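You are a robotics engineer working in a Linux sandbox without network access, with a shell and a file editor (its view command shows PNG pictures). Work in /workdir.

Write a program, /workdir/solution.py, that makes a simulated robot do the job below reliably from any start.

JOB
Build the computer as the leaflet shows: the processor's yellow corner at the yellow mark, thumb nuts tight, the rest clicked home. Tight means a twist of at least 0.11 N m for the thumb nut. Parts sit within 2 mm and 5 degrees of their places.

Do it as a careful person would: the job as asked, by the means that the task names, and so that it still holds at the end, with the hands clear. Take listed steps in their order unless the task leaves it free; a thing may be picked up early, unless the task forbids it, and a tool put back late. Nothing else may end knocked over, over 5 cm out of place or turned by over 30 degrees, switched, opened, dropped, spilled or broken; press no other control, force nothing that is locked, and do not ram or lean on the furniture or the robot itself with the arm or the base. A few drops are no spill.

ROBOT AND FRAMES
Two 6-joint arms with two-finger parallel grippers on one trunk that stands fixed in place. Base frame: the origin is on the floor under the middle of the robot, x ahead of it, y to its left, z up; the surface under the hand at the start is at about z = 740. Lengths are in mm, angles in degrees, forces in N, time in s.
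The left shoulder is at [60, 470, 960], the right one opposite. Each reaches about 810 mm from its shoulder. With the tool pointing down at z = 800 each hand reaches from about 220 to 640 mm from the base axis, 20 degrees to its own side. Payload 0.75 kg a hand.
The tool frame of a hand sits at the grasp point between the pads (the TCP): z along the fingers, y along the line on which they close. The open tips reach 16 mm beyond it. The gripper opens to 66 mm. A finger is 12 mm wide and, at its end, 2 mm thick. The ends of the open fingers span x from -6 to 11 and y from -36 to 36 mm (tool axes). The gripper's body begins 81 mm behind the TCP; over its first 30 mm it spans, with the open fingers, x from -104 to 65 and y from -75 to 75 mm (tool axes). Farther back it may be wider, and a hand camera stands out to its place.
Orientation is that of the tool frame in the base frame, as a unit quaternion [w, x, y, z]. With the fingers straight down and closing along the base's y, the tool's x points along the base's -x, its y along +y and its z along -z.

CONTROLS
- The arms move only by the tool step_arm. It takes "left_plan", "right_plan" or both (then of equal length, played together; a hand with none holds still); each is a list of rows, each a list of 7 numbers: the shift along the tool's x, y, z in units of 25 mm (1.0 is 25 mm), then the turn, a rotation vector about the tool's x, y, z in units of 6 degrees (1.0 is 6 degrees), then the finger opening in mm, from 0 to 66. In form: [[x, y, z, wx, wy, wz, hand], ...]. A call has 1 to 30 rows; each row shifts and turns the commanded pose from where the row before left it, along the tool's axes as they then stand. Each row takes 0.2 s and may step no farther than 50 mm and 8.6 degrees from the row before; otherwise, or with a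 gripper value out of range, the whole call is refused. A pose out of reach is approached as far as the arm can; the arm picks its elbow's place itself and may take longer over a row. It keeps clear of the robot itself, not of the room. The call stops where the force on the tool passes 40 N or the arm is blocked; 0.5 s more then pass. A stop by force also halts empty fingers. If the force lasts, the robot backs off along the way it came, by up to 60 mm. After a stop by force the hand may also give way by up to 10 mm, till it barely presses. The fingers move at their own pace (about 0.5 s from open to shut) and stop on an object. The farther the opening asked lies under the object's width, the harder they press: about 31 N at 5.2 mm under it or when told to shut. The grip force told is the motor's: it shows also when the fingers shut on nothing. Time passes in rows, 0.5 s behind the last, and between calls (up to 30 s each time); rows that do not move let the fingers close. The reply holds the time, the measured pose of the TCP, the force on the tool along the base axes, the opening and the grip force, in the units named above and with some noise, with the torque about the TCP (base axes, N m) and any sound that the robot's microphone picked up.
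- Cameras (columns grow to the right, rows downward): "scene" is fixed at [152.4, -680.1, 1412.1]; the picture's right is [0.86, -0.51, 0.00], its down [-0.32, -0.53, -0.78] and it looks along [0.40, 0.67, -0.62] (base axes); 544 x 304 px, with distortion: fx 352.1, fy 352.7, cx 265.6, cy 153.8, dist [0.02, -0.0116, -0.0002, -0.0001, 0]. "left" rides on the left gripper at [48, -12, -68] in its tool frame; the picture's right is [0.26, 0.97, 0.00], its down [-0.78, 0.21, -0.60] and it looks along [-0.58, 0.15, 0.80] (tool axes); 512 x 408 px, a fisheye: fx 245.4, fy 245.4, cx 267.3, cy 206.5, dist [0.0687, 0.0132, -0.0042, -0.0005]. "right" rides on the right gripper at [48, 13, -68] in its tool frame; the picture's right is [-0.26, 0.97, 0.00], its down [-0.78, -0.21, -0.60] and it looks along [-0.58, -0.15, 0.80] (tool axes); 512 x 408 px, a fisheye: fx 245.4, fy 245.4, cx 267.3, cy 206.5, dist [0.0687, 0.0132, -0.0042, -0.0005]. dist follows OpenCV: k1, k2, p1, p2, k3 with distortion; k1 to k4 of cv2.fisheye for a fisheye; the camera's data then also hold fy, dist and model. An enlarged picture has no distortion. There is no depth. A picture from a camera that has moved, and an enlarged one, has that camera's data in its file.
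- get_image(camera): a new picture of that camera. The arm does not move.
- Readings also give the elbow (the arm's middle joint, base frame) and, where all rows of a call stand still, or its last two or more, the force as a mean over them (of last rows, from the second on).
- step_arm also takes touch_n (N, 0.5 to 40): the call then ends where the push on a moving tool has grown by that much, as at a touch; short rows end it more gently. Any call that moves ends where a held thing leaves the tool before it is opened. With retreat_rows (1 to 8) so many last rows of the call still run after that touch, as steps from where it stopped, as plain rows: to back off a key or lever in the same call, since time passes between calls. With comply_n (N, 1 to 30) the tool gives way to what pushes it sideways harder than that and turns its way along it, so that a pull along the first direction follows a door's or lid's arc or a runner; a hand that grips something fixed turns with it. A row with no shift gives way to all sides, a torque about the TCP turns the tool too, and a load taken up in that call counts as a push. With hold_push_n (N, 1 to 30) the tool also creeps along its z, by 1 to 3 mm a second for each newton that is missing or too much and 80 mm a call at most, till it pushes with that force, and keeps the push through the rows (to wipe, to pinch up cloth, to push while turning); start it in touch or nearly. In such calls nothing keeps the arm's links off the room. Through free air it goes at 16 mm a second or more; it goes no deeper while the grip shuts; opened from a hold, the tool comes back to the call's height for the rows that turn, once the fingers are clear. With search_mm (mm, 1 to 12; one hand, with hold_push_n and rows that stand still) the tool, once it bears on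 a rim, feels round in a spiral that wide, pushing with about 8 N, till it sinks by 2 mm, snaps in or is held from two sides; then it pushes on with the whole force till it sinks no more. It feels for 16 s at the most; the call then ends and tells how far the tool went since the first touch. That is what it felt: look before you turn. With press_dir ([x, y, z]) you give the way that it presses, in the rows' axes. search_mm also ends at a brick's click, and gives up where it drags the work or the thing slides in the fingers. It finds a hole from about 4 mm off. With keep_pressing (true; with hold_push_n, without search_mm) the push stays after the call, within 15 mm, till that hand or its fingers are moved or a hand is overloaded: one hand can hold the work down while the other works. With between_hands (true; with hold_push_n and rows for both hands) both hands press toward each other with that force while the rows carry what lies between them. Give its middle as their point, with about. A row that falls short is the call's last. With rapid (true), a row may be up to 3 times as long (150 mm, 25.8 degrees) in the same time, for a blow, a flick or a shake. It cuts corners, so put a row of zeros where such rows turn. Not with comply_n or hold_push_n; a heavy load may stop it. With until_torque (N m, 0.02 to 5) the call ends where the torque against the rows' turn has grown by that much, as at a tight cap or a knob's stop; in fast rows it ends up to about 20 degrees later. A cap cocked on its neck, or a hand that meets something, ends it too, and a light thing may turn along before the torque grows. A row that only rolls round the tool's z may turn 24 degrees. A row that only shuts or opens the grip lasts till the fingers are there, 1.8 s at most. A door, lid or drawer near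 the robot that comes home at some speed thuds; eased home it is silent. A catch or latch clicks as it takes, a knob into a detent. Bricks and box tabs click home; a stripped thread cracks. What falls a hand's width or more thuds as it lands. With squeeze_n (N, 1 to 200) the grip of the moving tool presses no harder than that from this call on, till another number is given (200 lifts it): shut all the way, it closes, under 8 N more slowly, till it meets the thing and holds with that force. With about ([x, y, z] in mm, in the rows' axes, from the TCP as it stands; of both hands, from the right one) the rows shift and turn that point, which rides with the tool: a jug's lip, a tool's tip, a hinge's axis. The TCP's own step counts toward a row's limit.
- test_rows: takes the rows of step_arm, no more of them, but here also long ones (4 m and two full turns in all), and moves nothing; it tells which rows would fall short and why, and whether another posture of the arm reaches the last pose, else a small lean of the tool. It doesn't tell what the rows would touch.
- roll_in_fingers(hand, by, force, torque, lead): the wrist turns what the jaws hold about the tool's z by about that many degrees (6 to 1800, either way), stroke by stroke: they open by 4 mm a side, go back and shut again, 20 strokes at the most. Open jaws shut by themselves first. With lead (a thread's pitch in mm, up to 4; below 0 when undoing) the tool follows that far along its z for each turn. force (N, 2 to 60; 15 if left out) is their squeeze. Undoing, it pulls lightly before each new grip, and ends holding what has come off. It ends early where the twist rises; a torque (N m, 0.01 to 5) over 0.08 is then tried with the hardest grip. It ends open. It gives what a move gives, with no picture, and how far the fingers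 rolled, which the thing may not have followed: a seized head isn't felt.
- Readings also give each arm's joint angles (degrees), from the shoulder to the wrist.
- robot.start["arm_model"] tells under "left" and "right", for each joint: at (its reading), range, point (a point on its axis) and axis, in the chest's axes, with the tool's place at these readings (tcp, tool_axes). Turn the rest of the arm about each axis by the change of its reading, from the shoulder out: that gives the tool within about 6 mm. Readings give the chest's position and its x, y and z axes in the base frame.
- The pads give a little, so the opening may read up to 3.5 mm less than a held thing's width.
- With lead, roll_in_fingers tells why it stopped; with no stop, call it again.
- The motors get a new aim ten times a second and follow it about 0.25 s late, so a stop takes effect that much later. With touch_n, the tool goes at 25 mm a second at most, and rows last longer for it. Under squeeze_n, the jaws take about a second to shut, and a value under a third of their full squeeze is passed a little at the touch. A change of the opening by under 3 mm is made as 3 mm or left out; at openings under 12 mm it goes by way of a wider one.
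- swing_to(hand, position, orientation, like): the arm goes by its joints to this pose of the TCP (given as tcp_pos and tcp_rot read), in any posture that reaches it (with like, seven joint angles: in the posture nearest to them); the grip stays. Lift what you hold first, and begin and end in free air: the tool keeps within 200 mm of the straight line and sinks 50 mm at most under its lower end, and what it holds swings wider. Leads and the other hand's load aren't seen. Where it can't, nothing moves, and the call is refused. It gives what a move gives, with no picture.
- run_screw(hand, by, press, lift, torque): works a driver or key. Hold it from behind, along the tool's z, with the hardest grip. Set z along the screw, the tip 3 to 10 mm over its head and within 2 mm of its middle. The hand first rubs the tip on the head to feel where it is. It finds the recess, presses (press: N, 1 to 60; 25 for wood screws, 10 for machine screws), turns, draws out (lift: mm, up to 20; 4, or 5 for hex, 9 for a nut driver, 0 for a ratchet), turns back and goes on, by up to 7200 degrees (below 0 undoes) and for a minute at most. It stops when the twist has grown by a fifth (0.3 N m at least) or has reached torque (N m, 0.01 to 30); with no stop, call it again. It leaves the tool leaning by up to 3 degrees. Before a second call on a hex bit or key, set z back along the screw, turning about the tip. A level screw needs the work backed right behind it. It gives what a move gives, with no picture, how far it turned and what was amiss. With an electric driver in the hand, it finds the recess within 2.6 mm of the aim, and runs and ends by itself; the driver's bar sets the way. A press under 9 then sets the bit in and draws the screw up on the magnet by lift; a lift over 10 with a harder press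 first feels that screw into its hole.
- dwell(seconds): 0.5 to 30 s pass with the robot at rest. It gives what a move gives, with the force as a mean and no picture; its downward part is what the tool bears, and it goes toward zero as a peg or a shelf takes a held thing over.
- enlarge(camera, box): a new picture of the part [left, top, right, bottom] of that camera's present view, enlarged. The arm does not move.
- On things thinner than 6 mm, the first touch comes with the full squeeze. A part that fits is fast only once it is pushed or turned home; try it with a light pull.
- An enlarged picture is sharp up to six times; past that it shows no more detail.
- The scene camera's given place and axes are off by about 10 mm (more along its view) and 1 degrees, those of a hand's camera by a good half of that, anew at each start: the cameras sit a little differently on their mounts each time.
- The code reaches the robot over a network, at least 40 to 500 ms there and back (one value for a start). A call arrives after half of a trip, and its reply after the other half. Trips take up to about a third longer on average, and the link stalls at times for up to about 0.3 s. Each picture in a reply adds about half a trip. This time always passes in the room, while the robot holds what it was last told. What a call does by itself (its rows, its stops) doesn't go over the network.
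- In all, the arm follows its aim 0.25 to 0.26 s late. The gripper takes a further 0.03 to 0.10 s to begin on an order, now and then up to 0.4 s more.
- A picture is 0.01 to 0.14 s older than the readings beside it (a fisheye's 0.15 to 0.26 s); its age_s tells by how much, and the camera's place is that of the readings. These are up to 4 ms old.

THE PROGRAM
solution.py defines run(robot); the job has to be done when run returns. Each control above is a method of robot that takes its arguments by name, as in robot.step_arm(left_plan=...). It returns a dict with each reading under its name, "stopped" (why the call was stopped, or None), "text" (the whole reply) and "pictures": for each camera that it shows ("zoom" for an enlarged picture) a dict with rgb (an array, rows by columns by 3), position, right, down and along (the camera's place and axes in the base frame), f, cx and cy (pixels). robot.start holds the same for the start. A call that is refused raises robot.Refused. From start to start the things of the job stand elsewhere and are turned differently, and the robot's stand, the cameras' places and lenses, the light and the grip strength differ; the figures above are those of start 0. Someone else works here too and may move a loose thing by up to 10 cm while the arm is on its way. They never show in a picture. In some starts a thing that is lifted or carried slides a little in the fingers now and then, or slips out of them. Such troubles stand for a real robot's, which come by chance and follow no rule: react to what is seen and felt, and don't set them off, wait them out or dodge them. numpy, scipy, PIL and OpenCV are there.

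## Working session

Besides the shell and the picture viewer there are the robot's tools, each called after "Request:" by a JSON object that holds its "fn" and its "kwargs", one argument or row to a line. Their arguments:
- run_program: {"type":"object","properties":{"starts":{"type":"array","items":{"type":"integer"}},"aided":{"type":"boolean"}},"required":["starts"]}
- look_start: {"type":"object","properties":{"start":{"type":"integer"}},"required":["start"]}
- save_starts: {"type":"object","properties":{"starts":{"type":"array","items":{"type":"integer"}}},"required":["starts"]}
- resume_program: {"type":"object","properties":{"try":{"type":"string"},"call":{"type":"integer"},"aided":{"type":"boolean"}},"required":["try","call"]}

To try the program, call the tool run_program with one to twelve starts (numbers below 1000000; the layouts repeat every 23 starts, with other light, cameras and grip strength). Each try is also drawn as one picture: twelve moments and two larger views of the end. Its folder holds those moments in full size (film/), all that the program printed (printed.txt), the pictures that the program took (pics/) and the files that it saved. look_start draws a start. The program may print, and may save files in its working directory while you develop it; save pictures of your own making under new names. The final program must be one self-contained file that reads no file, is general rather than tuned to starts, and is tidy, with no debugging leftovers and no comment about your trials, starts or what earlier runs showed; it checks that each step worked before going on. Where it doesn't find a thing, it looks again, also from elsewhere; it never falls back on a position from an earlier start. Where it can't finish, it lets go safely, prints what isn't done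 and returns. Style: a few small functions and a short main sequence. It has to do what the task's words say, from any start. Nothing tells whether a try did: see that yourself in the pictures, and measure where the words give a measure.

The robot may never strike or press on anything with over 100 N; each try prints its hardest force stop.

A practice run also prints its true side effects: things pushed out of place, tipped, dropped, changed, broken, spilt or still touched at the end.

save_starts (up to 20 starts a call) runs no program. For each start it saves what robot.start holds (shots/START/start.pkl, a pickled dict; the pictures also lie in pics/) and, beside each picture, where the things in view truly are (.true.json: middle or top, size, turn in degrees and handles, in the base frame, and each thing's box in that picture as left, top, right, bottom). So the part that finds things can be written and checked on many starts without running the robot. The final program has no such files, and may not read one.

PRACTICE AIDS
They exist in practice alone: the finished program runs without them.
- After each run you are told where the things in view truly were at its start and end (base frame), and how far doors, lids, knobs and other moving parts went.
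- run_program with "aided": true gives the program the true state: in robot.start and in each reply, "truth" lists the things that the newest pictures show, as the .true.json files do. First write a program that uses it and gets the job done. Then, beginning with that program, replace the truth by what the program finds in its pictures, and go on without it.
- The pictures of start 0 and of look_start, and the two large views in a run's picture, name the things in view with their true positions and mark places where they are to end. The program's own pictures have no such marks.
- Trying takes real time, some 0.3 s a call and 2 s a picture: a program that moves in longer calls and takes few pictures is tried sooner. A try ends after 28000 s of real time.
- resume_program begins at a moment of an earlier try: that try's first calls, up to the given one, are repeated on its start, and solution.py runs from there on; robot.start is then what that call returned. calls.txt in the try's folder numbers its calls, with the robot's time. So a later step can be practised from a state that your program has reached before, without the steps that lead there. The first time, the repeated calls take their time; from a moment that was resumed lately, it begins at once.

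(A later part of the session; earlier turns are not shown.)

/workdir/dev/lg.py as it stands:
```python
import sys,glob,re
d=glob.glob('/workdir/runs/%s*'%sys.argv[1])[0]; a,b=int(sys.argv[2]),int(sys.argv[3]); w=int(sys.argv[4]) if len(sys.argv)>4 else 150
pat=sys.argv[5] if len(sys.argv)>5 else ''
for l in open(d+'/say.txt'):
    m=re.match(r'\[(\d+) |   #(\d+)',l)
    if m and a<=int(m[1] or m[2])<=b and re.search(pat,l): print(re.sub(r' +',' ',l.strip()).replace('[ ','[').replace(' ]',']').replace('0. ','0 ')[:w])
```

```bash
cd /workdir/dev; cat src/h_skills.py
```

```text
# ---------------------------------------------------------------- picking and placing

def begin(scene):
    """Find the kit and each camera's place in the first pictures."""
    shots = [Shot(arm.sample, arm.tool @ arm.eye) for arm in scene.arms]
    for arm, shot in zip(scene.arms, shots):
        scene.calibrate_eye(arm, [shot])
        shot.pose = arm.tool @ arm.eye
    scene.find_kit(shots)
    for arm, shot in zip(scene.arms, shots):
        for _ in range(2):
            shot.pose = arm.tool @ arm.eye
            scene.locate(arm, [shot])
        snap('begin', [shot])


SURVEY = ((-100, 300, -10, 0, 0), (60, 270, -10, 30, 70), (-110, 90, -45, 10, -80), (60, 60, -45, 35, 0))


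def tour(scene, arm):
    """Look over one half of the bench."""
    side, shots = np.sign(SHOULDER[arm.side][1]), []
    for x, y, azimuth, tilt, roll in SURVEY:
        travel(scene, arm, viewpoint(arm, np.array([x, y * side, 0]), azimuth * side, tilt, roll * side, 300))
        shots += scene.look(arm)
        snap('survey', shots[-1:]); say(arm.errors[:11], arm.margin(arm.tool))
    return shots


def survey(scene):
    return [shot for arm in scene.arms for shot in tour(scene, arm)]


def take_stock(scene, shots):
    """Check which parts are where the kit keeps them, and search the shots for the others."""
    for part in scene.parts[1:]:
        part.seen = spot(scene, part, shots, anywhere=False)
    for part in scene.parts[1:]:
        if not part.seen:
            spot(scene, part, shots)


def study(scene, part):
    """Measure a part from two sides, starting from a rough idea of its place; tells whether it is there."""
    shots, rays = [], []
    for _ in range(4):
        arm = approach(scene, part, lambda azimuth, tilt: abs(tilt - 30) / 60
                       + sum(max(0, 2 - angle(ray, aimed(azimuth, tilt)[:, 2]) / 25) for ray in rays))
        before = part.middle
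        shots += scene.look(arm, part.middle, part.shape.radius + 15)
        snap('study', shots[-2:])
        if not spot(scene, part, shots):
            return False
        rays = rays * bool(np.linalg.norm(part.middle - before) < 15) + [unit(part.middle - shots[-1].pose[:3, 3])]
        if len(rays) > 1 and (part.kind.rest is not None or np.abs(gap(part.pose, part.rested)).max() > 5):
            reconsider(scene, part, shots[-4:])
        fit = trace(scene, part, shots[-4:])
        say('study', fit.score, part.middle, part.pose[:3, 2], heading(part.pose[:3, 0]))
        if len(rays) > 1 and fit.score > 0.55:
            return True
    return fit.good


def find(scene, part):
    """Find a loose part where it was last seen, or else anywhere on the bench."""
    if part.seen and study(scene, part):
        return
    part.seen = False
    if not (spot(scene, part, survey(scene)) and study(scene, part)):
        part.seen = False
        raise Trouble('the %s is not to be seen' % part.kind.name)


def find_build(scene):
    """See where the plate has got to after it may have been pushed far."""
    arm = approach(scene, scene.parts[0], lambda azimuth, tilt: tilt / 60)
    if not any(scene.track_build(arm, spread) for spread in (6, 15, 35)):
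        raise Trouble('the plate is not to be seen')
    scene.track_build(arm, 2)


def close_in(scene, arm, part, grasp, way, spread):
    """Bring the open fingers round a part from 45 mm off along a way, with a look at each stage."""
    for distance, doubt in ((20, np.diag(spread) ** 2), (0, np.diag(np.add(spread, 0.3) / 3) ** 2)):
        shots = scene.look(arm, part.middle, part.shape.radius, without=[part])
        fit, _ = scene.measure(part, shots, doubt)
        say('pick look', fit.score, fit.change); snap('pick', shots)
        if fit.score < 0.3 or (distance and not spot(scene, part, shots[:1], anywhere=False)):
            part.sure = False
            raise Trouble('the %s is not where it was' % part.kind.name)
        arm.move(shifted(part.pose @ grasp.pose, distance * way), 6)


def grab(arm, tool, width):
    arm.settle(shifted(tool, 0.4 * Z), within=(1.0, 0.9, 1.0), tries=8)
    say('at grasp', gap(arm.tool, tool))
    if np.linalg.norm(arm.miss(tool, PINCH)) > 3.5:
        raise Trouble('something is in the way of the fingers')
    arm.grip(0)
    say('gripped', arm.width, gap(arm.tool, tool), arm.force)
    if not width - 4.5 < arm.width < width + 4:
        raise Trouble('the fingers did not close as they should')


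def pick(scene, arm, part, grasp):
    """Grip a part and lift it, unless it is held already."""
    if not arm.held:
        arm.opening = snug_gape(scene, arm, part, grasp)
        say('gape', arm.opening - grasp.width)
        travel(scene, arm, shifted(part.pose @ grasp.pose, 45 * Z))
        close_in(scene, arm, part, grasp, Z, [3, 3, 0.5, 0.7, 0.7, 3])
        part.rested, part.sure = part.pose, False
        grab(arm, part.pose @ grasp.pose, grasp.width)
        arm.hold(part, grasp)
        arm.move(shifted(arm.tool, 25 * Z), 5)


def check_hold(scene, arm):
    scene.measure_held(arm, scene.look(arm, arm.held.middle, arm.held.shape.radius + 12))


def withdraw(scene, arm):
    """Draw an open hand back from its meeting with the other one."""
    arm.move(backed(arm.tool, STAND_OFF), 8)
    arm.meeting = False
    park(scene, arm)


def hand_over(scene, part, giver, held, grasp, meeting):
    """Take a part up with one hand and pass it to the other one in the air."""
    taker = scene.other(giver)
    say('HAND OVER', giver.side, untwist(held.pose), untwist(grasp.pose), untwist(meeting))
    pick(scene, giver, part, held)
    park(scene, taker)
    travel(scene, giver, meeting)
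    check_hold(scene, giver)
    tool = part.pose @ grasp.pose
    if hands_room((giver, giver.grasp), (taker, grasp)) < -2 or taker.margin(tool) < 0:
        raise Trouble('the %s has slid in the fingers' % part.kind.name)
    taker.opening = gape(grasp)
    travel(scene, taker, backed(tool, STAND_OFF), shoo=False)
    taker.meeting = True
    scene.measure(part, scene.look(taker, part.middle, part.shape.radius + 12), np.diag([4, 4, 4, 2, 2, 2]) ** 2)
    taker.move(backed(part.pose @ grasp.pose, 45), 8)
    close_in(scene, taker, part, grasp, -tool[:3, 2], [2.5, 2.5, 2.5, 1.5, 1.5, 1.5])
    grab(taker, part.pose @ grasp.pose, grasp.width)
    taker.hold(part, grasp)
    giver.held, giver.meeting, taker.meeting = None, True, False
    giver.grip(gape(held))
    withdraw(scene, giver)
    check_hold(scene, taker)


def foot(arm):
    """Where the held part's foot is in the tool frame."""
    return inv(arm.grasp.pose)[:3, 3]


def sight(scene, arm, goal, host):
    """Measure the held part against what it goes into, with both cameras."""
    part = arm.held
    point, radius = (part.middle + goal[:3, 3]) / 2, part.shape.radius + 12
    own = scene.look(arm, point, radius, host=host if len(scene.build()) > 1 else None)
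    good = scene.measure_held(arm, own, scene.look(scene.other(arm), point, radius, host=host))
    if not any(eye.located for eye in scene.arms):
        raise Trouble('the %s is not where it was' % host.kind.name)
    say('sight', good, [eye.located for eye in scene.arms], gap(part.pose, goal), gap(arm.grasp.pose @ frame(PINCH), arm.grasp.meant @ frame(PINCH)))
    return good


def align(scene, arm, goal, host, height):
    """Bring the held part to some height over its goal, by sight."""
    askew = np.clip(40 / arm.held.shape.radius, 0.4, 1.2)
    for _ in range(4):
        sight(scene, arm, goal, host)
        hover, end = shifted(arm.held.like(goal), height * Z), arm.held.like(goal) @ arm.grasp.pose
        if arm.margin(end) < -1 or room(scene, arm, end, arm.width, {arm.held: frame(-999 * Z)}) < -2.5:
            raise Trouble('the %s has slid too far in the fingers' % arm.held.kind.name)
        miss = gap(arm.held.pose, hover)
        if np.hypot(*miss[:2]) < 1.5 and -2 < miss[2] < 3 and np.abs(miss[3:]).max() < askew:
            return
        if np.linalg.norm(miss[:3]) > 5:
            arm.move(shifted(hover, 1.5 * Z) @ arm.grasp.pose, 4)
        arm.settle(hover @ arm.grasp.pose, foot(arm), (1, 1.5, 0.8 * askew), 4)
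        say(' settled', gap(arm.held.pose, hover))


def lodged(part, goal, seat):
    """Whether a part is so far into its seat that it can stand there alone."""
    *aside, height = gap(part.pose, goal)[:3]
    return -2.5 < height < seat.inside and np.hypot(*aside) < (2 if height < 1.5 else 1)


def click_home(arm, point, most):
    for push in range(8, most + 1, 6):
        if not arm.clicked:
            arm.press(point, -push * Z)
            say('press', push, apply(arm.tool, point), arm.force, arm.width, arm.q[1])
    return arm.clicked


def insert(scene, arm, seat, goal, host):
    """Peck the held part into its seat, with a fresh look now and then."""
    part, rng = arm.held, np.random.default_rng()
    arm.clicked, rim = False, seat.entry
    for peck in range(16):
        if peck % 4 == 0:
            align(scene, arm, goal, host, rim + 5)
            goal = part.like(goal)
        aim = shifted(goal, np.r_[rng.normal(size=2) * min(0.07 * peck, 0.9), 0])
        left = arm.lower(aim @ arm.grasp.pose, foot(arm), rim)
        say('peck', peck, gap(part.pose, goal), arm.force)
        if left < seat.inside + 1 or arm.clicked:
            if click_home(arm, foot(arm), seat.force):
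                return
            arm.press(foot(arm), -4 * Z)
            if sight(scene, arm, goal, host) and lodged(part, goal, seat):
                return
        arm.relax(foot(arm))
        rim = seat.entry if peck % 4 == 3 or left > seat.entry - 3 else max(left, min(seat.entry, 5))
        arm.move(shifted(goal, (rim + (5 if rim == seat.entry else 3)) * Z) @ arm.grasp.pose, 4, free=rim == seat.entry)
    raise Trouble('the %s does not go into its place' % part.kind.name)


def push_home(scene, part, seat, host):
    """Click a part home with shut fingertips on its top."""
    top = apply(part.pose, [0, 0, part.kind.top])
    options = []
    for arm, azimuth, tilt, roll in product(scene.arms, range(-180, 180, 15), range(0, 46, 15), (0, 180)):
        R = aimed(azimuth, tilt, roll)
        tip = np.array([2.8 - 4.5 * np.sign(R[2, 0]) * (tilt > 0), 0, 15.5])
        tool = frame(top - R @ tip, R)
        options.append((reach_cost(arm, tool, 4) + tilt / 120, arm, tool, tip))
    for cost, arm, tool, tip in sorted(options, key=lambda option: option[0]):
        if cost < np.inf and room(scene, arm, shifted(tool, -4 * Z), 0, {part: shifted(part.pose, -8 * Z)}) > 1:
            break
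    else:
        raise Trouble('no finger reaches the %s' % part.kind.name)
    say('push', arm.side, cost, angle(tool[:3, 2], -Z))
    arm.opening, arm.clicked = 0, False
    travel(scene, arm, shifted(tool, 15 * Z))
    scene.look(arm, top, 40, host=host)
    arm.settle(shifted(tool, 6 * Z), tip, (1, 2, 2))
    arm.lower(shifted(tool, -2 * Z), tip, 2)
    clicked = click_home(arm, tip, seat.force + 6)
    arm.relax(tip)
    arm.move(shifted(arm.tool, 30 * Z), 5)
    return clicked


def release(arm):
    arm.relax(foot(arm))
    arm.held = None
    arm.grip(gape(arm.grasp))
    arm.move(shifted(arm.tool, 30 * Z), 5)


def inspect(scene, arm, part, host):
    """Measure a part that has been let go, with both cameras."""
    prior, good = np.diag([1.5, 1.5, 2, 2, 2, 2]) ** 2, False
    for eye in (scene.other(arm), arm):
        shots = scene.look(eye, part.middle, part.shape.radius + 10, host=host)
        fit, prior = scene.measure(part, shots, prior)
        good |= fit.good
        snap('inspect %.2f' % fit.score, shots)
    return good


def set_down(scene, arm, pose):
    """Put the held part down on the mat, or back into its holder."""
    part, rng = arm.held, np.random.default_rng()
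    rim = 0 if part.kind.rest is not None and part.kind.name != 'thumb nut' else 8
    travel(scene, arm, shifted(pose, (rim + 28) * Z) @ arm.grasp.pose)
    for peck in range(10):
        check_hold(scene, arm)
        aim = shifted(pose, np.r_[rng.normal(size=2) * 0.15 * peck, -3])
        arm.move(shifted(aim, (rim + 14) * Z) @ arm.grasp.pose, 4)
        arm.settle(shifted(aim, (rim + 12) * Z) @ arm.grasp.pose, foot(arm), (1.5, 1.5, 1.2), 4)
        left = arm.lower(aim @ arm.grasp.pose, foot(arm), rim + 3)
        say('set down', peck, left, gap(part.pose, pose))
        if left < 6:
            break
        arm.relax(foot(arm))
        arm.move(shifted(arm.tool, 6 * Z), 4)
    release(arm)
    part.pose = pose
    part.level()


def lay_back(scene, arm):
    """Lower the hand to where it took its part up, so that the ground rights a part that has swung in the fingers."""
    part, tool = arm.held, arm.held.rested @ arm.grasp.meant
    high = shifted(tool, part.shape.radius * Z)
    if min(arm.margin(tool), arm.margin(high), room(scene, arm, tool, arm.width, {part: frame(-999 * Z)})) < 0:
        raise Trouble('there is no place for the %s' % part.kind.name)
    travel(scene, arm, high)
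    arm.lower(tool, PINCH, 0)
    release(arm)
    part.pose = part.rested


def put_away(scene, arm):
    """Put the held part down at the best place that its grasp allows."""
    part, start = arm.held, Stop(scene, arm.held, None)
    places = [part.rested] + ([part.home] if part.kind.rest is None else free_spots(scene, part)[:40])
    carry = min((Carry(scene, start, place) for place in places), key=lambda option: option.cost)
    if carry.cost < np.inf:
        set_down(scene, arm, carry.end)
    else:
        lay_back(scene, arm)


def prepare(scene, seat, part):
    """The carry that takes a part to its seat, after any changes of hand or grasp that are needed."""
    for _ in range(4):
        goal = scene.goal(seat)
        carry = Carry(scene, Stop(scene, part, part.kind.usual), goal, seat.force)
        relay = carry.cost > 4 and part.kind.rest is not None and plan_relay(scene, part, goal, seat.force, min(carry.cost - 1.5, 15))
        if relay:
            say('RELAY', carry.cost, relay.cost, relay.arm.side, untwist(relay.end))
            pick(scene, relay.arm, part, relay.grasp)
            set_down(scene, relay.arm, relay.end)
        elif carry.cost < np.inf:
            return carry
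        elif change := plan_hand_over(scene, part, goal, seat.force):
            hand_over(scene, part, *change)
        elif scene.holder(part):
            put_away(scene, scene.holder(part))
        else:
            break
        if not scene.holder(part):
            find(scene, part)
    part.sure = False
    raise Trouble('no hand can take the %s to its place' % part.kind.name)


def install(scene, seat, part):
    """Fetch a part and put it into its seat, while the other hand's camera watches."""
    host, carry = scene.named(seat.host)[0], prepare(scene, seat, part)
    arm, watcher, grasp, place = carry.arm, scene.other(carry.arm), carry.grasp, inv(host.pose) @ carry.end
    say('INSTALL', part.kind.name, arm.side, carry.cost, untwist(grasp.pose), angle(grasp.pose[:3, 2], -Z), arm.margin(carry.end @ grasp.pose))
    for _ in range(2):
        watch(scene, watcher, part, shifted(host.pose @ place, (seat.entry + 5) * Z), grasp)
        post = watcher.q
        pick(scene, arm, part, grasp)
        travel(scene, arm, shifted(host.pose @ place, (seat.entry + 24) * Z) @ arm.grasp.pose)
        if np.abs(watcher.q - post).max() < 5:
            break
    insert(scene, arm, seat, host.pose @ place, host)
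    part.clicked = arm.clicked
    release(arm)
    part.pose = part.like(scene.goal(seat))
    good = inspect(scene, arm, part, host)
    say('DONE', part.kind.name, good, arm.clicked, gap(part.pose, part.like(scene.goal(seat))))
    if not good and not part.clicked:
        raise Trouble('the %s is not to be seen in its place' % part.kind.name)
```

```bash
cd /workdir/dev; cat src/j_drag.py src/i_screw.py; cat vl.py
```

```text
# ---------------------------------------------------------------- drawing the plate within reach

RUB_RADIUS, LEEWAY = 130, 38
# By the first step of each stage of the build: its steps, and how far the plate may be from its first place meanwhile.
STAGES = {1: (STEPS[1:9], 100), 9: (STEPS[9:], LEEWAY)}


def strayed(pose):
    return np.linalg.norm(apply(pose, PLATE.middle) - PLATE.middle)


def plate_poses(scene, limit):
    """The poses within a distance from its first place to which the plate can slide without meeting anything."""
    plate = scene.parts[0]
    points = np.vstack([FIXTURES] + [apply(part.pose, part.kind.skin) for part in scene.parts if part.seen and not part.fitted])
    points = points[(points[:, 2] < 30) & (np.abs(points[:, 1] - 25) < 250)]
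    poses = [turned(frame((x, y, 0)), Z * turn, PLATE.middle + [x, y, 0])
             for turn, x, y in product(range(-6, 19, 6), range(-44, 1, 4), range(-34, 77, 10))]
    return [pose for pose in poses if strayed(pose) <= limit
            and all(PLATE.distance(apply(inv(between(plate.pose, pose, share)), points), 4).min() > 3 for share in (1, 0.6))]


def handle_costs(scene, pose):
    """What it costs to draw the plate to a pose with each hand and grasp: the pull has to turn it as wanted."""
    plate, grips = scene.parts[0], scene.parts[0].kind.usual
    shift, turn = apply(pose, PLATE.middle) - plate.middle, np.radians(gap(pose, plate.pose)[5])
    levers = (plate.pose @ grips.tools @ [*PINCH, 1])[:, :3] - plate.middle
    way = np.hypot(np.linalg.norm(shift), RUB_RADIUS * turn) + 1e-6
    awry = (RUB_RADIUS ** 2 * turn - np.cross(levers, shift)[:, 2]) / way
    knob = np.array([grasp.width > 20 for grasp in grips.grasps])
    rolls = knob * (0.3 + 3 * (1 - ((plate.pose @ grips.tools)[:, :3, 1] @ unit(shift)) ** 2))
    return np.array([(reach_cost(arm, plate.pose @ grips.tools) + reach_cost(arm, pose @ grips.tools)) / 2
                     + (awry / 40) ** 2 + rolls + np.linalg.norm(shift) / 150 + abs(turn) * 2 for arm in scene.arms])


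def prospects(scene, steps, poses):
    """What some steps will cost with the plate at each of some poses."""
    plate, before, total = scene.parts[0], {}, 0
    for seat in steps:
        part = next(part for part in scene.named(seat.name) if not part.fitted and part not in before)
        kind, grips, rooms, ends = part.kind, part.kind.usual, Rooms(scene, part), part.kind.alike(scene.goal(seat))
        fetch = np.array([[reach_cost(arm, part.pose @ grips.tools)] for arm in scene.arms])
        fetch = np.minimum(fetch, 5 if kind.rest is None else 1.5) + grips.costs
        if kind.turns is ANY_TURN:
            ends, fetch = ends[:1], 0
        tools = ends[:, None] @ grips.tools
        tables = [fetch + np.array([reach_cost(arm, pose @ inv(plate.pose) @ tools.reshape(-1, 4, 4), seat.force / 10)
                                    .reshape(len(ends), -1) for arm in scene.arms]) for pose in poses]
        costs = np.minimum(cheapest(tables, lambda a, e, g: rooms(a, ends[e], grips.grasps[g]), 9)[0], 9)
        total = total + costs + np.maximum(costs - 3, 0)
        before[part], part.pose = part.pose, ends[0]
    for part, pose in before.items():
        part.pose = pose
    return total


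def plan_drag(scene, steps, limit):
    """The hand, grasp and new pose of the plate that make some steps easiest, if the gain is worth a drag."""
    plate, poses = scene.parts[0], plate_poses(scene, limit)
    start = Stop(scene, plate, plate.kind.usual)
    costs, how = cheapest([handle_costs(scene, pose) for pose in poses], start.room, 4)
    poses, how, costs = np.array(poses)[costs < 4], how[costs < 4], costs[costs < 4]
    now, *then = prospects(scene, steps, [plate.pose, *poses]) + [1.5 * (strayed(pose) > LEEWAY) for pose in (plate.pose, *poses)]
    if len(poses) and (strayed(plate.pose) > limit + 6 or min(then + costs) < now - 2):
        best = np.argmin(then + costs)
        say('DRAG', now, then[best], costs[best], apply(poses[best], PLATE.middle) - PLATE.middle, rotvec(poses[best])[2], how[best][0], apply(start.grips.tools[how[best][1]], PINCH))
        return scene.arms[how[best][0]], start.grips.grasps[how[best][1]], poses[best]


def haul(arm, build, goal):
    """Drag the build by what the fingers hold; while it stays behind, the pull grows and takes up more of its weight."""
    start, poses = arm.tool, [part.pose for part in build]
    way = arm.miss(goal, PINCH) * [1, 1, 0]
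    pull = 5 * unit(way)
    for _ in range(50):
        left, effort = arm.miss(goal, PINCH) @ unit(way), np.linalg.norm(pull)
        if left < 3 or effort > 19:
            break
        ahead = between(start, goal, np.clip(1 - (left - 9) / np.linalg.norm(way), 0.1, 1))
        q, force = arm.solve(ahead, arm.q), min(effort, 11.5) * unit(pull) + np.clip(2 * effort - 14, 0, 14) * Z
        arm.send([q + arm.slack(q).mean(0) + arm.bear(PINCH, force, q)] * 2)
        pull += 0.13 * arm.miss(ahead, PINCH) * [1, 1, 0]
        shift = (apply(arm.tool, PINCH) - apply(start, PINCH)) * [1, 1, 0]
        for part, pose in zip(build, poses):
            part.pose = shifted(turned(pose, gap(arm.tool, start)[5] * Z, apply(start, PINCH)), shift)
        say('haul', gap(goal, arm.tool), force, arm.force, arm.width)
    arm.relax(PINCH)


def drag(scene, arm, grasp, pose):
    """Draw the plate over the mat, and see where it has got to."""
    plate = scene.parts[0]
    arm.opening = snug_gape(scene, arm, plate, grasp)
    travel(scene, arm, shifted(plate.pose @ grasp.pose, 35 * Z))
    scene.look(arm, apply(plate.pose @ grasp.pose, PINCH), 50, host=plate)
    arm.move(plate.pose @ grasp.pose, 6)
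    grab(arm, plate.pose @ grasp.pose, grasp.width)
    haul(arm, scene.build(), pose @ inv(plate.pose) @ arm.tool)
    arm.grip(gape(grasp))
    arm.move(shifted(arm.tool, 35 * Z), 6)
    find_build(scene)


def bring_within_reach(scene, steps, limit):
    for _ in range(4):
        plan = plan_drag(scene, steps, limit)
        if not plan:
            return
        try:
            drag(scene, *plan)
        except Trouble as trouble:
            recover(scene, trouble)


# ---------------------------------------------------------------- thumb nuts

PITCH, RUN, STRIDE = 0.8, 4.7, 7


def plan_strokes(scene, nut, seat):
    """The hand, and the longest sweep of grasps round a nut's head that it can make clockwise."""
    best = (0,)
    for arm, tilt, roll in product(scene.arms, (0, 15, 25, 35, 45, 55, 65), (0, 180)):
        R = [aimed(azimuth, tilt, roll) for azimuth in range(180, -360, -STRIDE)]
        tools = [frame(seat[:3, 3] + 37 * Z - turn @ PINCH, turn) for turn in R]
        sweep = []
        for tool, margin in zip(tools, [min(arm.margin(tool), arm.margin(shifted(tool, 20 * Z))) for tool in tools]):
            fits = margin > 2 and room(scene, arm, tool, 32, {nut: seat}) > 1
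            sweep = sweep + [tool] if fits else []
            worth = min(len(sweep), 26) - tilt / 30
            if worth > best[0]:
                best = worth, arm, sweep[-26:]
    return best[1:]


def stroke(arm, sweep, careful):
    """Go back round a nut with open fingers and turn it through a sweep; tells the twist, or None if they slip on it."""
    now = np.argmin([np.linalg.norm(gap(tool, arm.tool)[3:]) for tool in sweep])
    back = [arm.solve(tool) for tool in sweep[now::-1]]
    arm.follow(back + back[-1:], opening=32)
    say(' start', arm.miss(sweep[0], PINCH))
    if careful or np.linalg.norm(arm.miss(sweep[0], PINCH)) > 2.5:
        arm.settle(sweep[0], within=(1, 1.5, 2))
    try:
        arm.follow([arm.solve(shifted(tool, -Z)) for tool in sweep + sweep[-1:]], False, opening=0)
    except Slip:
        say('slip', arm.moment, arm.width)
        arm.grip(32)
        arm.regain()
        return None
    say(arm.miss(sweep[-1], PINCH), arm.moment, arm.force, arm.width)
    if arm.width < 10 or np.linalg.norm(arm.miss(sweep[-1], PINCH)) > 12:
        raise Trouble('the thumb nut is not on its stud')
    return arm.moment[2]


def screw(scene, nut, seat, height, host):
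    """Turn a nut down its stud, stroke by stroke, until it has twice been too stiff for the fingers."""
    arm, sweep = plan_strokes(scene, nut, seat)
    say('strokes', arm.side, len(sweep) * STRIDE, angle(sweep[0][:3, 2], -Z), height)
    arm.opening = 32
    travel(scene, arm, shifted(sweep[len(sweep) // 2], 30 * Z))
    scene.look(arm, nut.middle, 35, host=host)
    arm.move(shifted(sweep[len(sweep) // 2], height * Z), 5)
    stiff = []
    while height > -6 and sum(stiff[-8:]) < 2:
        torque = stroke(arm, [shifted(tool, max(0, height) * Z) for tool in sweep], len(stiff) < 2)
        height -= PITCH * STRIDE * (len(sweep) - 1) / 360 * (0.2 if torque is None else 1)
        stiff.append(torque is None or height < 0.5 and torque > 0.17 + 0.008 * height)
    arm.grip(32)
    arm.move(shifted(arm.tool, 30 * Z), 6)
    return arm, sum(stiff[-8:]) > 1, height

exec(open('/workdir/dev/lib.py').read()); exec(open('/workdir/dev/h.py').read())
def load(run): return pickle.load(open(glob.glob('/workdir/runs/%s*'%run)[0]+'/log.pkl','rb'))
def unpack(entry):
    n,label,shots,state=entry; out=[]
    for d,j in shots:
        s=Shot.__new__(Shot); vars(s).update(d); s.slopes={}; s.rgb=cv2.imdecode(j,1); out.append(s)
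    sc=set_state(state)
    for s in out: s.hands=sc.hands()
    return sc,out
def face(shot,origin,u,v,ur,vr,ppm,grid=5):
    a=np.arange(*ur,1/ppm); b=np.arange(*vr,1/ppm)[::-1]
    P=origin+a[None,:,None]*u+b[:,None,None]*v
    im=cv2.remap(shot.rgb[:,:,::-1].copy(),shot.project(P).astype(np.float32),None,cv2.INTER_CUBIC)
    im=(255*(im/255.)**.65).astype(np.uint8)
    for x in np.arange(np.ceil(ur[0]/grid)*grid,ur[1],grid):
        c=int(round((x-ur[0])*ppm)); im[::6,min(c,im.shape[1]-1)]=(0,255,255); cv2.putText(im,'%g'%x,(c-8,11),0,.38,(255,255,255),1,cv2.LINE_AA)
    for y in np.arange(np.ceil(vr[0]/grid)*grid,vr[1],grid):
        r=len(b)-1-int(round((y-vr[0])*ppm)); im[r,::6]=(0,255,255); cv2.putText(im,'%g'%y,(0,r+4),0,.38,(255,255,255),1,cv2.LINE_AA)
    return im
def side(shot,origin,ur,vr,ppm,grid=5):
    d=origin-shot.pose[:3,3]; return face(shot,origin,unit(np.cross(d,Z)),Z,ur,vr,ppm,grid)
```

```bash
cd /workdir/dev; cat src/c_kit.py; cat x8.py xc.py
```

```text
# ---------------------------------------------------------------- the kit
# The world frame is the kit's: its origin is the middle of the mat's top, its axes are the base's.

BLUE, WOOD, GREY, BLACK, GREEN = (77, 106, 139), (135, 108, 80), (112, 121, 129), (28, 30, 32), (64, 110, 88)
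WHITE, GOLD, DARK, RED, TEAL = (215, 225, 228), (170, 160, 94), (75, 82, 86), (142, 33, 30), (50, 145, 152)
YELLOW, COPPER, PURPLE, CREAM = (230, 209, 84), (140, 80, 38), (80, 45, 125), (226, 226, 212)
STEEL, LIME, SLATE, OLIVE = (200, 215, 215), (90, 186, 100), (50, 70, 95), (100, 110, 35)
ROSE, MAROON, MOSS, ASH = (165, 50, 58), (95, 20, 22), (55, 95, 78), (85, 86, 92)
QUARTERS = ((1, 1), (-1, 1), (-1, -1), (1, -1))
BOARD_HOLES = ((-90, -90), (90, 90), (-50, -90), (-30, 90))


def rounded(x, y, dx, dy, r, z0, z1, colour, **more):
    a = np.radians([0, 30, 60, 90])
    return prism([(x + sx * (dx / 2 - r + r * c), y + sy * (dy / 2 - r + r * s))
                  for sx, sy in QUARTERS for c, s in zip(np.cos(a), np.sin(a))], z0, z1, colour, **more)


def socket(x, y, dx, dy, wall, z0, z1, reach=(999, 999), colour=ASH, side=BLACK, weight=0.4):
    """Walls with a bevelled mouth round an opening; they may only reach some way from its corners."""
    walls, half = [], np.array([dx, dy]) / 2
    for axis, sign in product((0, 1), (1, -1)):
        u, v, gap = half[axis], half[1 - axis] + wall * (half[axis] <= half[1 - axis]), half[1 - axis] - reach[1 - axis]
        profile = (u + wall, z0), (u + wall, z1), (u + 0.45 * wall, z1), (u, z1 - 0.75 * wall), (u, z0)
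        walls += [Solid([(*np.add((x, y), (sign * a, b)[::1 - 2 * axis]), z) for a, z in profile for b in span], colour, side, weight)
                  for span in (((gap, v), (-gap, -v)) if gap > 0 else ((-v, v),))]
    return walls


BENCH = Shape([
    box(-215, 400, -800, 800, -40, -8, WOOD, weight=0),
    block(0, 0, 355.5, 831.2, -8, 0, BLUE, side=WOOD, weight=0.5),
    *[box(-180, 180, s * 418.3, s * 432, -8, 12.7, WOOD, weight=0.2) for s in (1, -1)],
    *[disc(-120, y, 2.2, 0, 7, SLATE, sides=6, weight=0) for y in (135, 83, 31, -21)],
    block(-115, 210, 20, 20, 0, 10, BLUE, weight=0), *[block(50, y, 170, 10, 0, 12, BLUE, weight=0) for y in (230, 350)],
    *[block(110, y, 78, 15, 0, 17, SLATE, weight=0) for y in (-300, -360)],
    *[block(90, y, 137, 7, 0, 7.9, SLATE, weight=0) for y in (-195, -240)]])
PLATE = Shape([
    rounded(45, 0, 219.6, 300, 8, 0, 10, GREY, side=DARK),
    *[disc(45.1 + x, 39.8 + y, 5.6, 10, 18.4, (225, 215, 140), sides=6, side=(95, 82, 45)) for x, y in BOARD_HOLES],
    *[disc(45.1 + x, 39.8 + y, 2.4, 18.4, 28.3, STEEL, weight=0.5) for x, y in BOARD_HOLES[:2]],
    *[disc(45.1 + x, 39.8 + y, 2.2, 18.4, 24, GREY, weight=0) for x, y in BOARD_HOLES[2:]],
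    disc(-29.8, -110.6, 13.9, 10, 28, DARK, side=BLACK), disc(-29.8, -110.6, 9.6, 28, 28.1, (8, 8, 8)),
    *[wall for y in (-93, -127) for wall in socket(95.5, y, 70.6, 7.6, 4.1, 10, 31.9, colour=GREY)]])
LEAFLET = Shape([box(195, 400, -300, 300, -8, 300, WHITE, weight=0)])

BOARD = Shape([
    block(0, 0, 200, 200, 0, 2, GREEN),
    block(42, 12, 38.1, 38.1, 2, 3.8, GOLD), *socket(42, 12, 38.4, 38.4, 2.9, 2, 7.1, (8.2, 8.2)),
    block(-16, 25, 20.1, 70, 2, 3.7, ASH, side=BLACK), *socket(-16, 25, 22.6, 72.6, 2.1, 2, 7.5, (2.3, 27.2)),
    prism([(10.6, 31.2), (10.6, 43.4), (22.7, 43.4)], 2, 2.1, YELLOW),
    block(-84, -50, 27.3, 29.3, 2, 6.2, ASH, side=BLACK),
    *[wall for x, y, length in ((-88, 46.4, 25.8), (-52, 16, 86.7))
      for wall in socket(x, y, 2, length, 2.95, 2, 8.6, colour=WHITE, side=DARK)],
    *[wall for y in (-65.9, -87.9) for wall in socket(30, y, 128.4, 2, 2.95, 2, 8.6)],
    box(-14.8, 74.9, 76.2, 99.8, 2, 29.1, STEEL, side=MOSS),
    *[disc(42, y, 4.5, 2, 13.8, WHITE, side=MOSS, weight=0.5) for y in (-40, 64)],
    *[disc(42, y, 2, 13.8, 25, STEEL, weight=0) for y in (-40, 64)],
    *[disc(88, 12 * k - 22, 3.1, 2, 9.6, WHITE, side=MOSS) for k in range(7)],
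    *[disc(x, y, r, 2, z, colour) for x, y in BOARD_HOLES for r, z, colour in ((5.7, 2.1, WHITE), (3, 2.2, BLACK))]])
PROCESSOR = Shape([block(0, 0, 38, 38, 0, 1.3, GREEN), block(0, 0, 33.8, 33.8, 1.3, 4, (150, 161, 154)),
                   prism([(-16.5, 16.5), (-16.5, 3.5), (-3.5, 16.5)], 4, 4.1, YELLOW)])
COOLER = Shape([block(0, 0, 36, 36, 0, 9.4, COPPER, weight=0), block(0, 0, 52.2, 78.4, 9.4, 31.8, COPPER, weight=0.6),
                block(0, 0, 18, 119.8, 6.5, 8.5, STEEL), *[disc(0, y, 3.05, 8.5, 8.6, BLACK) for y in (52, -52)],
                *socket(0, 0, 50.9, 50.9, 1.95, 31.8, 36.6, (9.6, 9.6))])
FAN = Shape([rounded(0, 0, 50.1, 50.1, 3, 0, 15.2, CREAM, side=(157, 157, 140)), disc(0, 0, 22.9, 15.2, 15.3, (57, 57, 53))])
SINK = Shape([block(0, 0, 22, 72, 0, 4.5, (38, 18, 78), side=PURPLE),
              *[block(x, 0, 2, 72, 4.5, 14, (125, 85, 165), side=(50, 28, 95), weight=1 if abs(x) > 8 else 0.4)
                for x in range(-10, 11, 4)]])
NUT = Shape([disc(0, 0, 5.3, 0, 29, RED, side=MAROON), disc(0, 0, 8.8, 29, 41.8, MAROON, side=MAROON),
             disc(0, 0, 8.1, 41.8, 43, RED, side=MAROON)])
MEMORY = Shape([block(0, 0, 132.2, 7.4, 5.8, 36, ROSE), box(-66.5, -35, -3.8, 3.8, 33.8, 36.1, WHITE),
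                block(0, 0, 128, 1.6, 0, 6, OLIVE, weight=0.5)])
GRAPHICS = Shape([box(-8, 8, -83.9, 78.2, 5.6, 70.6, (72, 73, 72), side=(42, 44, 48)), block(0, 0, 1.6, 86, 0, 5.6, OLIVE, weight=0.5),
                  box(-9, 9, 78.2, 79.2, 5.6, 75, GREY, weight=0.15)])
SOUND = Shape([box(-5.9, 5.9, -59.4, 46.9, 6, 57, YELLOW), block(0, 0, 1.6, 25, 0, 6, OLIVE, weight=0.5),
               box(-9, 9, 46.9, 48.1, 6, 61, GREY, weight=0.15)])
DRIVE = Shape([block(0, 0, 69.6, 6.9, 0, 100, TEAL), box(-25, 25, 3.45, 3.55, 29.5, 71.7, WHITE, weight=0.6)])
BUTTON = Shape([disc(0, 0, 9, 0, 17, SLATE, weight=0.3), disc(0, 0, 11.95, 17, 23.5, LIME, side=(60, 135, 70)),
                disc(0, 0, 8, 23.5, 25.5, LIME, weight=0)])

FINGER = [Solid([(x, y, 15) for x in (-2.2, 7.8) for y in (0, 1.4)]
                + [(x, y, -39) for x in (-20.4, 19.3) for y in (4.8, 22.9)], BLACK),
          Solid([(x, y, z) for z, xs, ys in ((-39, (-20.4, 19.3), (4.8, 22.9)), (-52, (-25, 29), (6, 28)),
                                             (-81, (-22, 22), (8, 28))) for x in xs for y in ys], BLACK, weight=0)]
FINGERS = Shape(FINGER), Shape([Solid(s.points * [1, -1, 1], BLACK, weight=s.weight) for s in FINGER])
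PALM = Shape([box(-22, 22, -75, 75, -108, -81, BLACK, weight=0), box(-30, 30, -32, 32, -215, -108, BLACK, weight=0),
              box(-104, -30, -23, 23, -140, -96, BLACK, weight=0)])


PINCH = np.array([2.8, 0, 10])


class Grasp:
    """A way to hold a part: the tool's pose in the part's frame, the width held, and how much to shun it."""

    def __init__(self, pose, width, cost=0.0):
        self.pose, self.width, self.cost, self.meant = pose, width, cost, pose

    def square(self):
        """Let the pads lie flat on the part, as they were meant to."""
        axis, pinch = self.meant[:3, 1], apply(self.pose, PINCH)
        pose = turned(self.pose, np.degrees(np.cross(self.pose[:3, 1], axis)), pinch)
        self.pose = shifted(pose, axis * (axis @ (apply(self.meant, PINCH) - pinch)))


def pinches(point, axis, width, way=-Z, tilts=range(-65, 66, 5), cost=0.0):
    """Grasps that close along `axis` and reach as deep as `point` along `way`, tilted about that axis."""
    found = []
    for tilt in tilts:
        along = rot(np.multiply(axis, tilt)) @ way
        middle = point - 5 * way * (np.cos(np.radians(tilt)) + abs(np.sin(np.radians(tilt))))
        for across in (axis, -axis):
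            R = np.array([np.cross(across, along), across, along]).T
            found.append(Grasp(frame(middle - R @ PINCH, R), width, cost))
    return found


def slid(point, along, offsets, price, *how, cost=0.0, **more):
    """The same pinches at several offsets along a line, at a price for each mm."""
    return [g for d in offsets for g in pinches(np.array(point) + d * along, *how, cost=cost + price * abs(d), **more)]


def round_pinches(point, width, tilts=range(-90, 91, 10), cost=0.0):
    return [g for turn in range(0, 180, 15) for g in pinches(np.array(point), rot(Z * turn) @ Y, width, -Z, tilts, cost)]


def box_pinches(middle, size, shares=(0,)):
    """Pinches across the narrow sides of a box from all round, at some shares of its length."""
    axes = np.eye(3)
    return [g for (a, b, c), sign in product(permutations(range(3)), (1, -1)) if size[a] < 55
            for g in slid(middle + sign * axes[b] * (min(12, size[b] - 1) - size[b] / 2), axes[c], np.multiply(shares, size[c]),
                          0.01, axes[a], size[a], way=sign * axes[b], tilts=range(-45, 46, 15), cost=0.8)]


class Grips:
    """A choice of grasps, with the tool's pose and the price of each."""

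    def __init__(self, grasps):
        self.grasps, self.tools, self.costs = grasps, np.array([g.pose for g in grasps]), np.array([g.cost for g in grasps])


class Kind:
    """A kind of part: its shape, where the kit keeps it, how it can be held, and the turns that leave it alike.

    `rest` is how it may be put down on the mat, if at all; the `odd` grasps serve when it has fallen over.
    The `outline` stands in for a shape whose fine pattern would mislead a first rough fit.
    """

    def __init__(self, name, shape, homes, grasps, turns=(0,), rest=None, odd=(), weight=0.3, outline=None):
        self.name, self.shape, self.homes, self.turns, self.rest, self.weight = name, shape, homes, turns, rest, weight
        self.usual, self.every, self.outline = Grips(grasps), Grips([*grasps, *odd]), outline or shape
        self.top = shape.high[(shape.low[:, :2] <= 1.5).all(1) & (shape.high[:, :2] >= -1.5).all(1), 2].max()
        self.palette, *self.dots = self.outline.dots(400)
        self.hull = shape.skin(shape.radius / 3)
        self.skin = shape.skin(max(5, shape.radius / 8))

    def alike(self, pose):
        return np.array([pose @ frame(R=rot(Z * turn)) for turn in self.turns])


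ANY_TURN, UPRIGHT, LYING = range(0, 360, 15), frame(), frame((-20, 0, 5.3), rot(84 * Y))
KINDS = {kind.name: kind for kind in (
    Kind('plate', PLATE, [(0, 0, 0)], round_pinches((-29.8, -110.6, 15), 27.8, range(-40, 41, 20))
         + [g for y in (-93, -127) for g in slid((95.5, y, 19), X, range(-30, 31, 15), 0, Y, 15.6, tilts=range(-50, 51, 10))]),
    Kind('motherboard', BOARD, [(50, 290, 12)], slid((20, 88.1, 8), X, (0, -9, -18), 0.02, Y, 23.8), weight=2.5),
    Kind('processor', PROCESSOR, [(-115, 210, 10)],
         [g for a, b in ((X, Y), (Y, X)) for g in slid((0, 0, 0.5), a, (0, -4, 4), 0.1, b, 38)],
         rest=UPRIGHT, odd=box_pinches((0, 0, 2), (38, 38, 4))),
    Kind('cooler', COOLER, [(-115, 330, 0)], slid((0, 0, 18), Y, (0, -10, 10, -20, 20), 0.05, X, 52.2),
         (0, 180), UPRIGHT, box_pinches((0, 0, 20.6), (52.2, 78.4, 22.4), (0, -0.4, 0.4))),
    Kind('thumb nut', NUT, [(-120, y, 0) for y in (135, 83, 31, -21)], round_pinches((0, 0, 30.5), 17.5),
         ANY_TURN, LYING, round_pinches((0, 0, 14), 10.6, range(40, 321, 20), 0.8)),
    Kind('fan', FAN, [(-120, -90, 0)], [g for a, b in ((X, Y), (Y, X)) for g in slid((0, 0, 5.5), a, (0, -7, 7), 0.05, b, 50)],
         (0, 90, 180, 270), UPRIGHT, box_pinches((0, 0, 7.6), (50, 50, 15.2), (0, -0.25, 0.25))),
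    Kind('heat sink', SINK, [(-135, -185, 0)], slid((0, 0, 6), Y, (0, -12, 12, -24, 24), 0.03, X, 22),
         (0, 180), UPRIGHT, box_pinches((0, 0, 7), (22, 72, 14), (0, -0.35, 0.35)),
         outline=Shape([block(0, 0, 22, 72, 0, 14, (105, 65, 150), side=PURPLE)])),
    Kind('memory stick', MEMORY, [(90, -195, 2), (90, -240, 2)],
         [g for z in (19, 24) for g in slid((0, 0, z), X, range(-45, 46, 15), 0.04, Y, 7.1, cost=z / 30 - 0.6)],
         odd=box_pinches((0, 0, 18), (132, 7.4, 36), (0, -0.2, 0.2, -0.4, 0.4))),
    Kind('sound card', SOUND, [(-85, -315, 2)], slid((0, -5, 36), Y, range(-30, 31, 15), 0.03, X, 11.8),
         odd=box_pinches((0, -3, 31.5), (11.8, 100, 51), (-0.3, 0.3, -0.42))),
    Kind('graphics card', GRAPHICS, [(-20, -315, 2)], slid((0, 0, 48), Y, range(-45, 46, 15), 0.03, X, 16),
         odd=box_pinches((0, -3, 38), (16, 162, 65), (0, -0.3, 0.3))),
    Kind('power button', BUTTON, [(-140, -290, 0)], round_pinches((0, 0, 18), 24),
         ANY_TURN, UPRIGHT, round_pinches((0, 0, 8), 18, range(100, 261, 20), 0.8)),
    Kind('drive', DRIVE, [(110, -300, 0), (110, -360, 0)], slid((0, 0, 78), X, (0, -15, 15), 0.03, Y, 6.9),
         odd=box_pinches((0, 0, 50), (69.6, 6.9, 100), (0, -0.3, 0.3))))}


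class Part(Body):
    """A part; `seen` tells that its place is roughly known, `sure` that it can serve as a landmark."""

    def __init__(self, kind, home):
        super().__init__(kind.shape, frame(home))
        self.kind, self.seen, self.sure, self.fitted = kind, True, True, kind.name == 'plate'
        self.home, self.rested, self.clicked = self.pose, self.pose, False

    @property
    def middle(self):
        return apply(self.pose, self.shape.middle)

    @property
    def rolls(self):
        """Whether it is a nut on its side, which rolls out of a finger's way."""
        return self.kind.rest is LYING and self.pose[2, 2] < 0.5

    def level(self):
        """Roll a round part that lies on its side till its y is level, as its grasps need that."""
        axis = self.pose[:3, 2]
        if self.kind.turns is ANY_TURN and abs(axis[2]) < 0.9:
            y = unit(np.cross(Z, axis))
            self.pose = frame(self.pose[:3, 3], np.array([np.cross(y, axis), y, axis]).T)

    def like(self, goal):
        """Of the poses that are like the goal, the one nearest to the part's."""
        turn = rotvec(inv(goal) @ self.pose)[2]
        if self.kind.turns is not ANY_TURN:
            turn = min(self.kind.turns, key=lambda option: abs(wrap(option - turn)))
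        return goal @ frame(R=rot(Z * turn))


class Seat:
    """A place on a host for a kind of part.

    Its guides begin `entry` mm higher, and hold the part from `inside` mm on; `force` is the most that clicks it home.
    """

    def __init__(self, name, host, at, entry, inside, force=0):
        self.name, self.host, self.at, self.entry, self.inside, self.force = name, host, frame(at), entry, inside, force


STEPS = (
    Seat('motherboard', 'plate', (45.2, 39.7, 18.5), 10.5, 3.5),
    *[Seat('thumb nut', 'plate', (x, y, 25), 4.3, 1.5) for x, y in ((-44.9, -50.2), (135.1, 129.8))],
    Seat('processor', 'motherboard', (42, 12, 4), 3, 4),
    Seat('cooler', 'motherboard', (42, 12, 8), 10.5, 4),
    *[Seat('thumb nut', 'motherboard', (42, y, 21.2), 4.3, 1.5) for y in (-40, 64)],
    Seat('heat sink', 'motherboard', (-16, 25, 4), 3, 3.5, 26),
    Seat('fan', 'cooler', (0, 0, 32), 4, 3.5, 26),
    *[Seat('memory stick', 'motherboard', (30, y, 4), 5, 3.2, 26) for y in (-65.9, -87.9)],
    Seat('sound card', 'motherboard', (-88, 46.4, 4), 5, 3.2, 26),
    Seat('graphics card', 'motherboard', (-52, 16, 4), 5, 3.2, 26),
    Seat('power button', 'plate', (-29.8, -110.6, 12), 16, 10, 20),
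    *[Seat('drive', 'plate', (95.5, y, 10), 22, 16, 26) for y in (-93, -127)])
def experiment(scene):
    if not RESUME: begin(scene); attempt(scene,look_round); scene.k=0; scene.bad=[]
    for k,seat in list(enumerate(STEPS[:LAST]))[scene.k:]:
        if k in (5,6,8) and 4 in scene.bad or k==4 and 3 in scene.bad: scene.bad.append(k); continue
        ok=do_step(scene,k); say('STEP',k,ok,'wall %.0f cpu %.0f'%(time.time()-T0,time.process_time()))
        scene.k=k+1
        if not ok: scene.bad.append(k)
        if not ok: let_go(scene)
        checkpoint('s%d'%k)
        if not ok and k==0: break
    let_go(scene)
    builtins.print('failed steps',scene.bad)
T0=time.time()
LAST=16; WALL=6000
import os,re
def start_number(): return int(re.findall(r'\d+',os.getcwd())[-1])
def print(*a): pass
```

```bash
cd /workdir/dev; python lg.py 049_start300 600 790 220 'INSTALL|TROUBLE|DRAG|study|RELAY|hand-over|DONE|step'; echo; python lg.py 049_start321 1380 1560 220 'INSTALL|TROUBLE|DRAG|study|RELAY|hand-over|DONE|step'
```

```text
[642 1320s] DONE thumb nut True False [-0.13 0.1 0.21 0.01 0.24 0.]
[767 1681s] study 0.85 [-91.67 79.36 7.63] [0.05 0.99 0.09] 87.36
[772 1688s] study 0.73 [-91.38 79.75 8.19] [0.05 0.99 0.1] 86.92
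[772 1688s] hand-over plan 20
[772 1688s] TROUBLE no hand can take the thumb nut to its place
[786 1730s] study 0.84 [-95.4 81.48 8.32] [0.01 1. 0.04] 89.16

#1408 step_arm: heard: snap
[1417 2780s] DONE heat sink True True [0.11 0.09 -0.26 -0.11 -0.15 0.23]
[1418 2782s] INSTALL fan left 0.19 [-5.29 0 20.56 178.46 -0 23.49] 15.0 14.009536585461099
#1467 step_arm: heard: snap
[1476 2865s] DONE fan True True [0.19 0.26 0.11 0.03 0.02 -0.17]
[1477 2868s] DRAG 32.89 9.59 1.68 [-16. -34. 0.] 6.0 1 [-29.8 -110.6 21.41]
[1515 2936s] hand-over plan 20
[1515 2936s] TROUBLE no hand can take the memory stick to its place
[1528 2970s] study 0.79 [89.35 -239.73 19.94] [0.03 0 1.] -0.6
[1533 2979s] study 0.84 [89.86 -239.81 19.95] [0.01 0.01 1.] 0.09
[1533 2979s] hand-over plan 20
[1533 2979s] TROUBLE no hand can take the memory stick to its place
[1547 3007s] study 0.85 [89.48 -240.07 20.83] [0.02 0 1.] -0.51
[1555 3030s] study 0.86 [89.94 -240.2 20.46] [-0 0.01 1.] -0.15
[1555 3030s] hand-over plan 20
[1555 3030s] TROUBLE no hand can take the memory stick to its place
```

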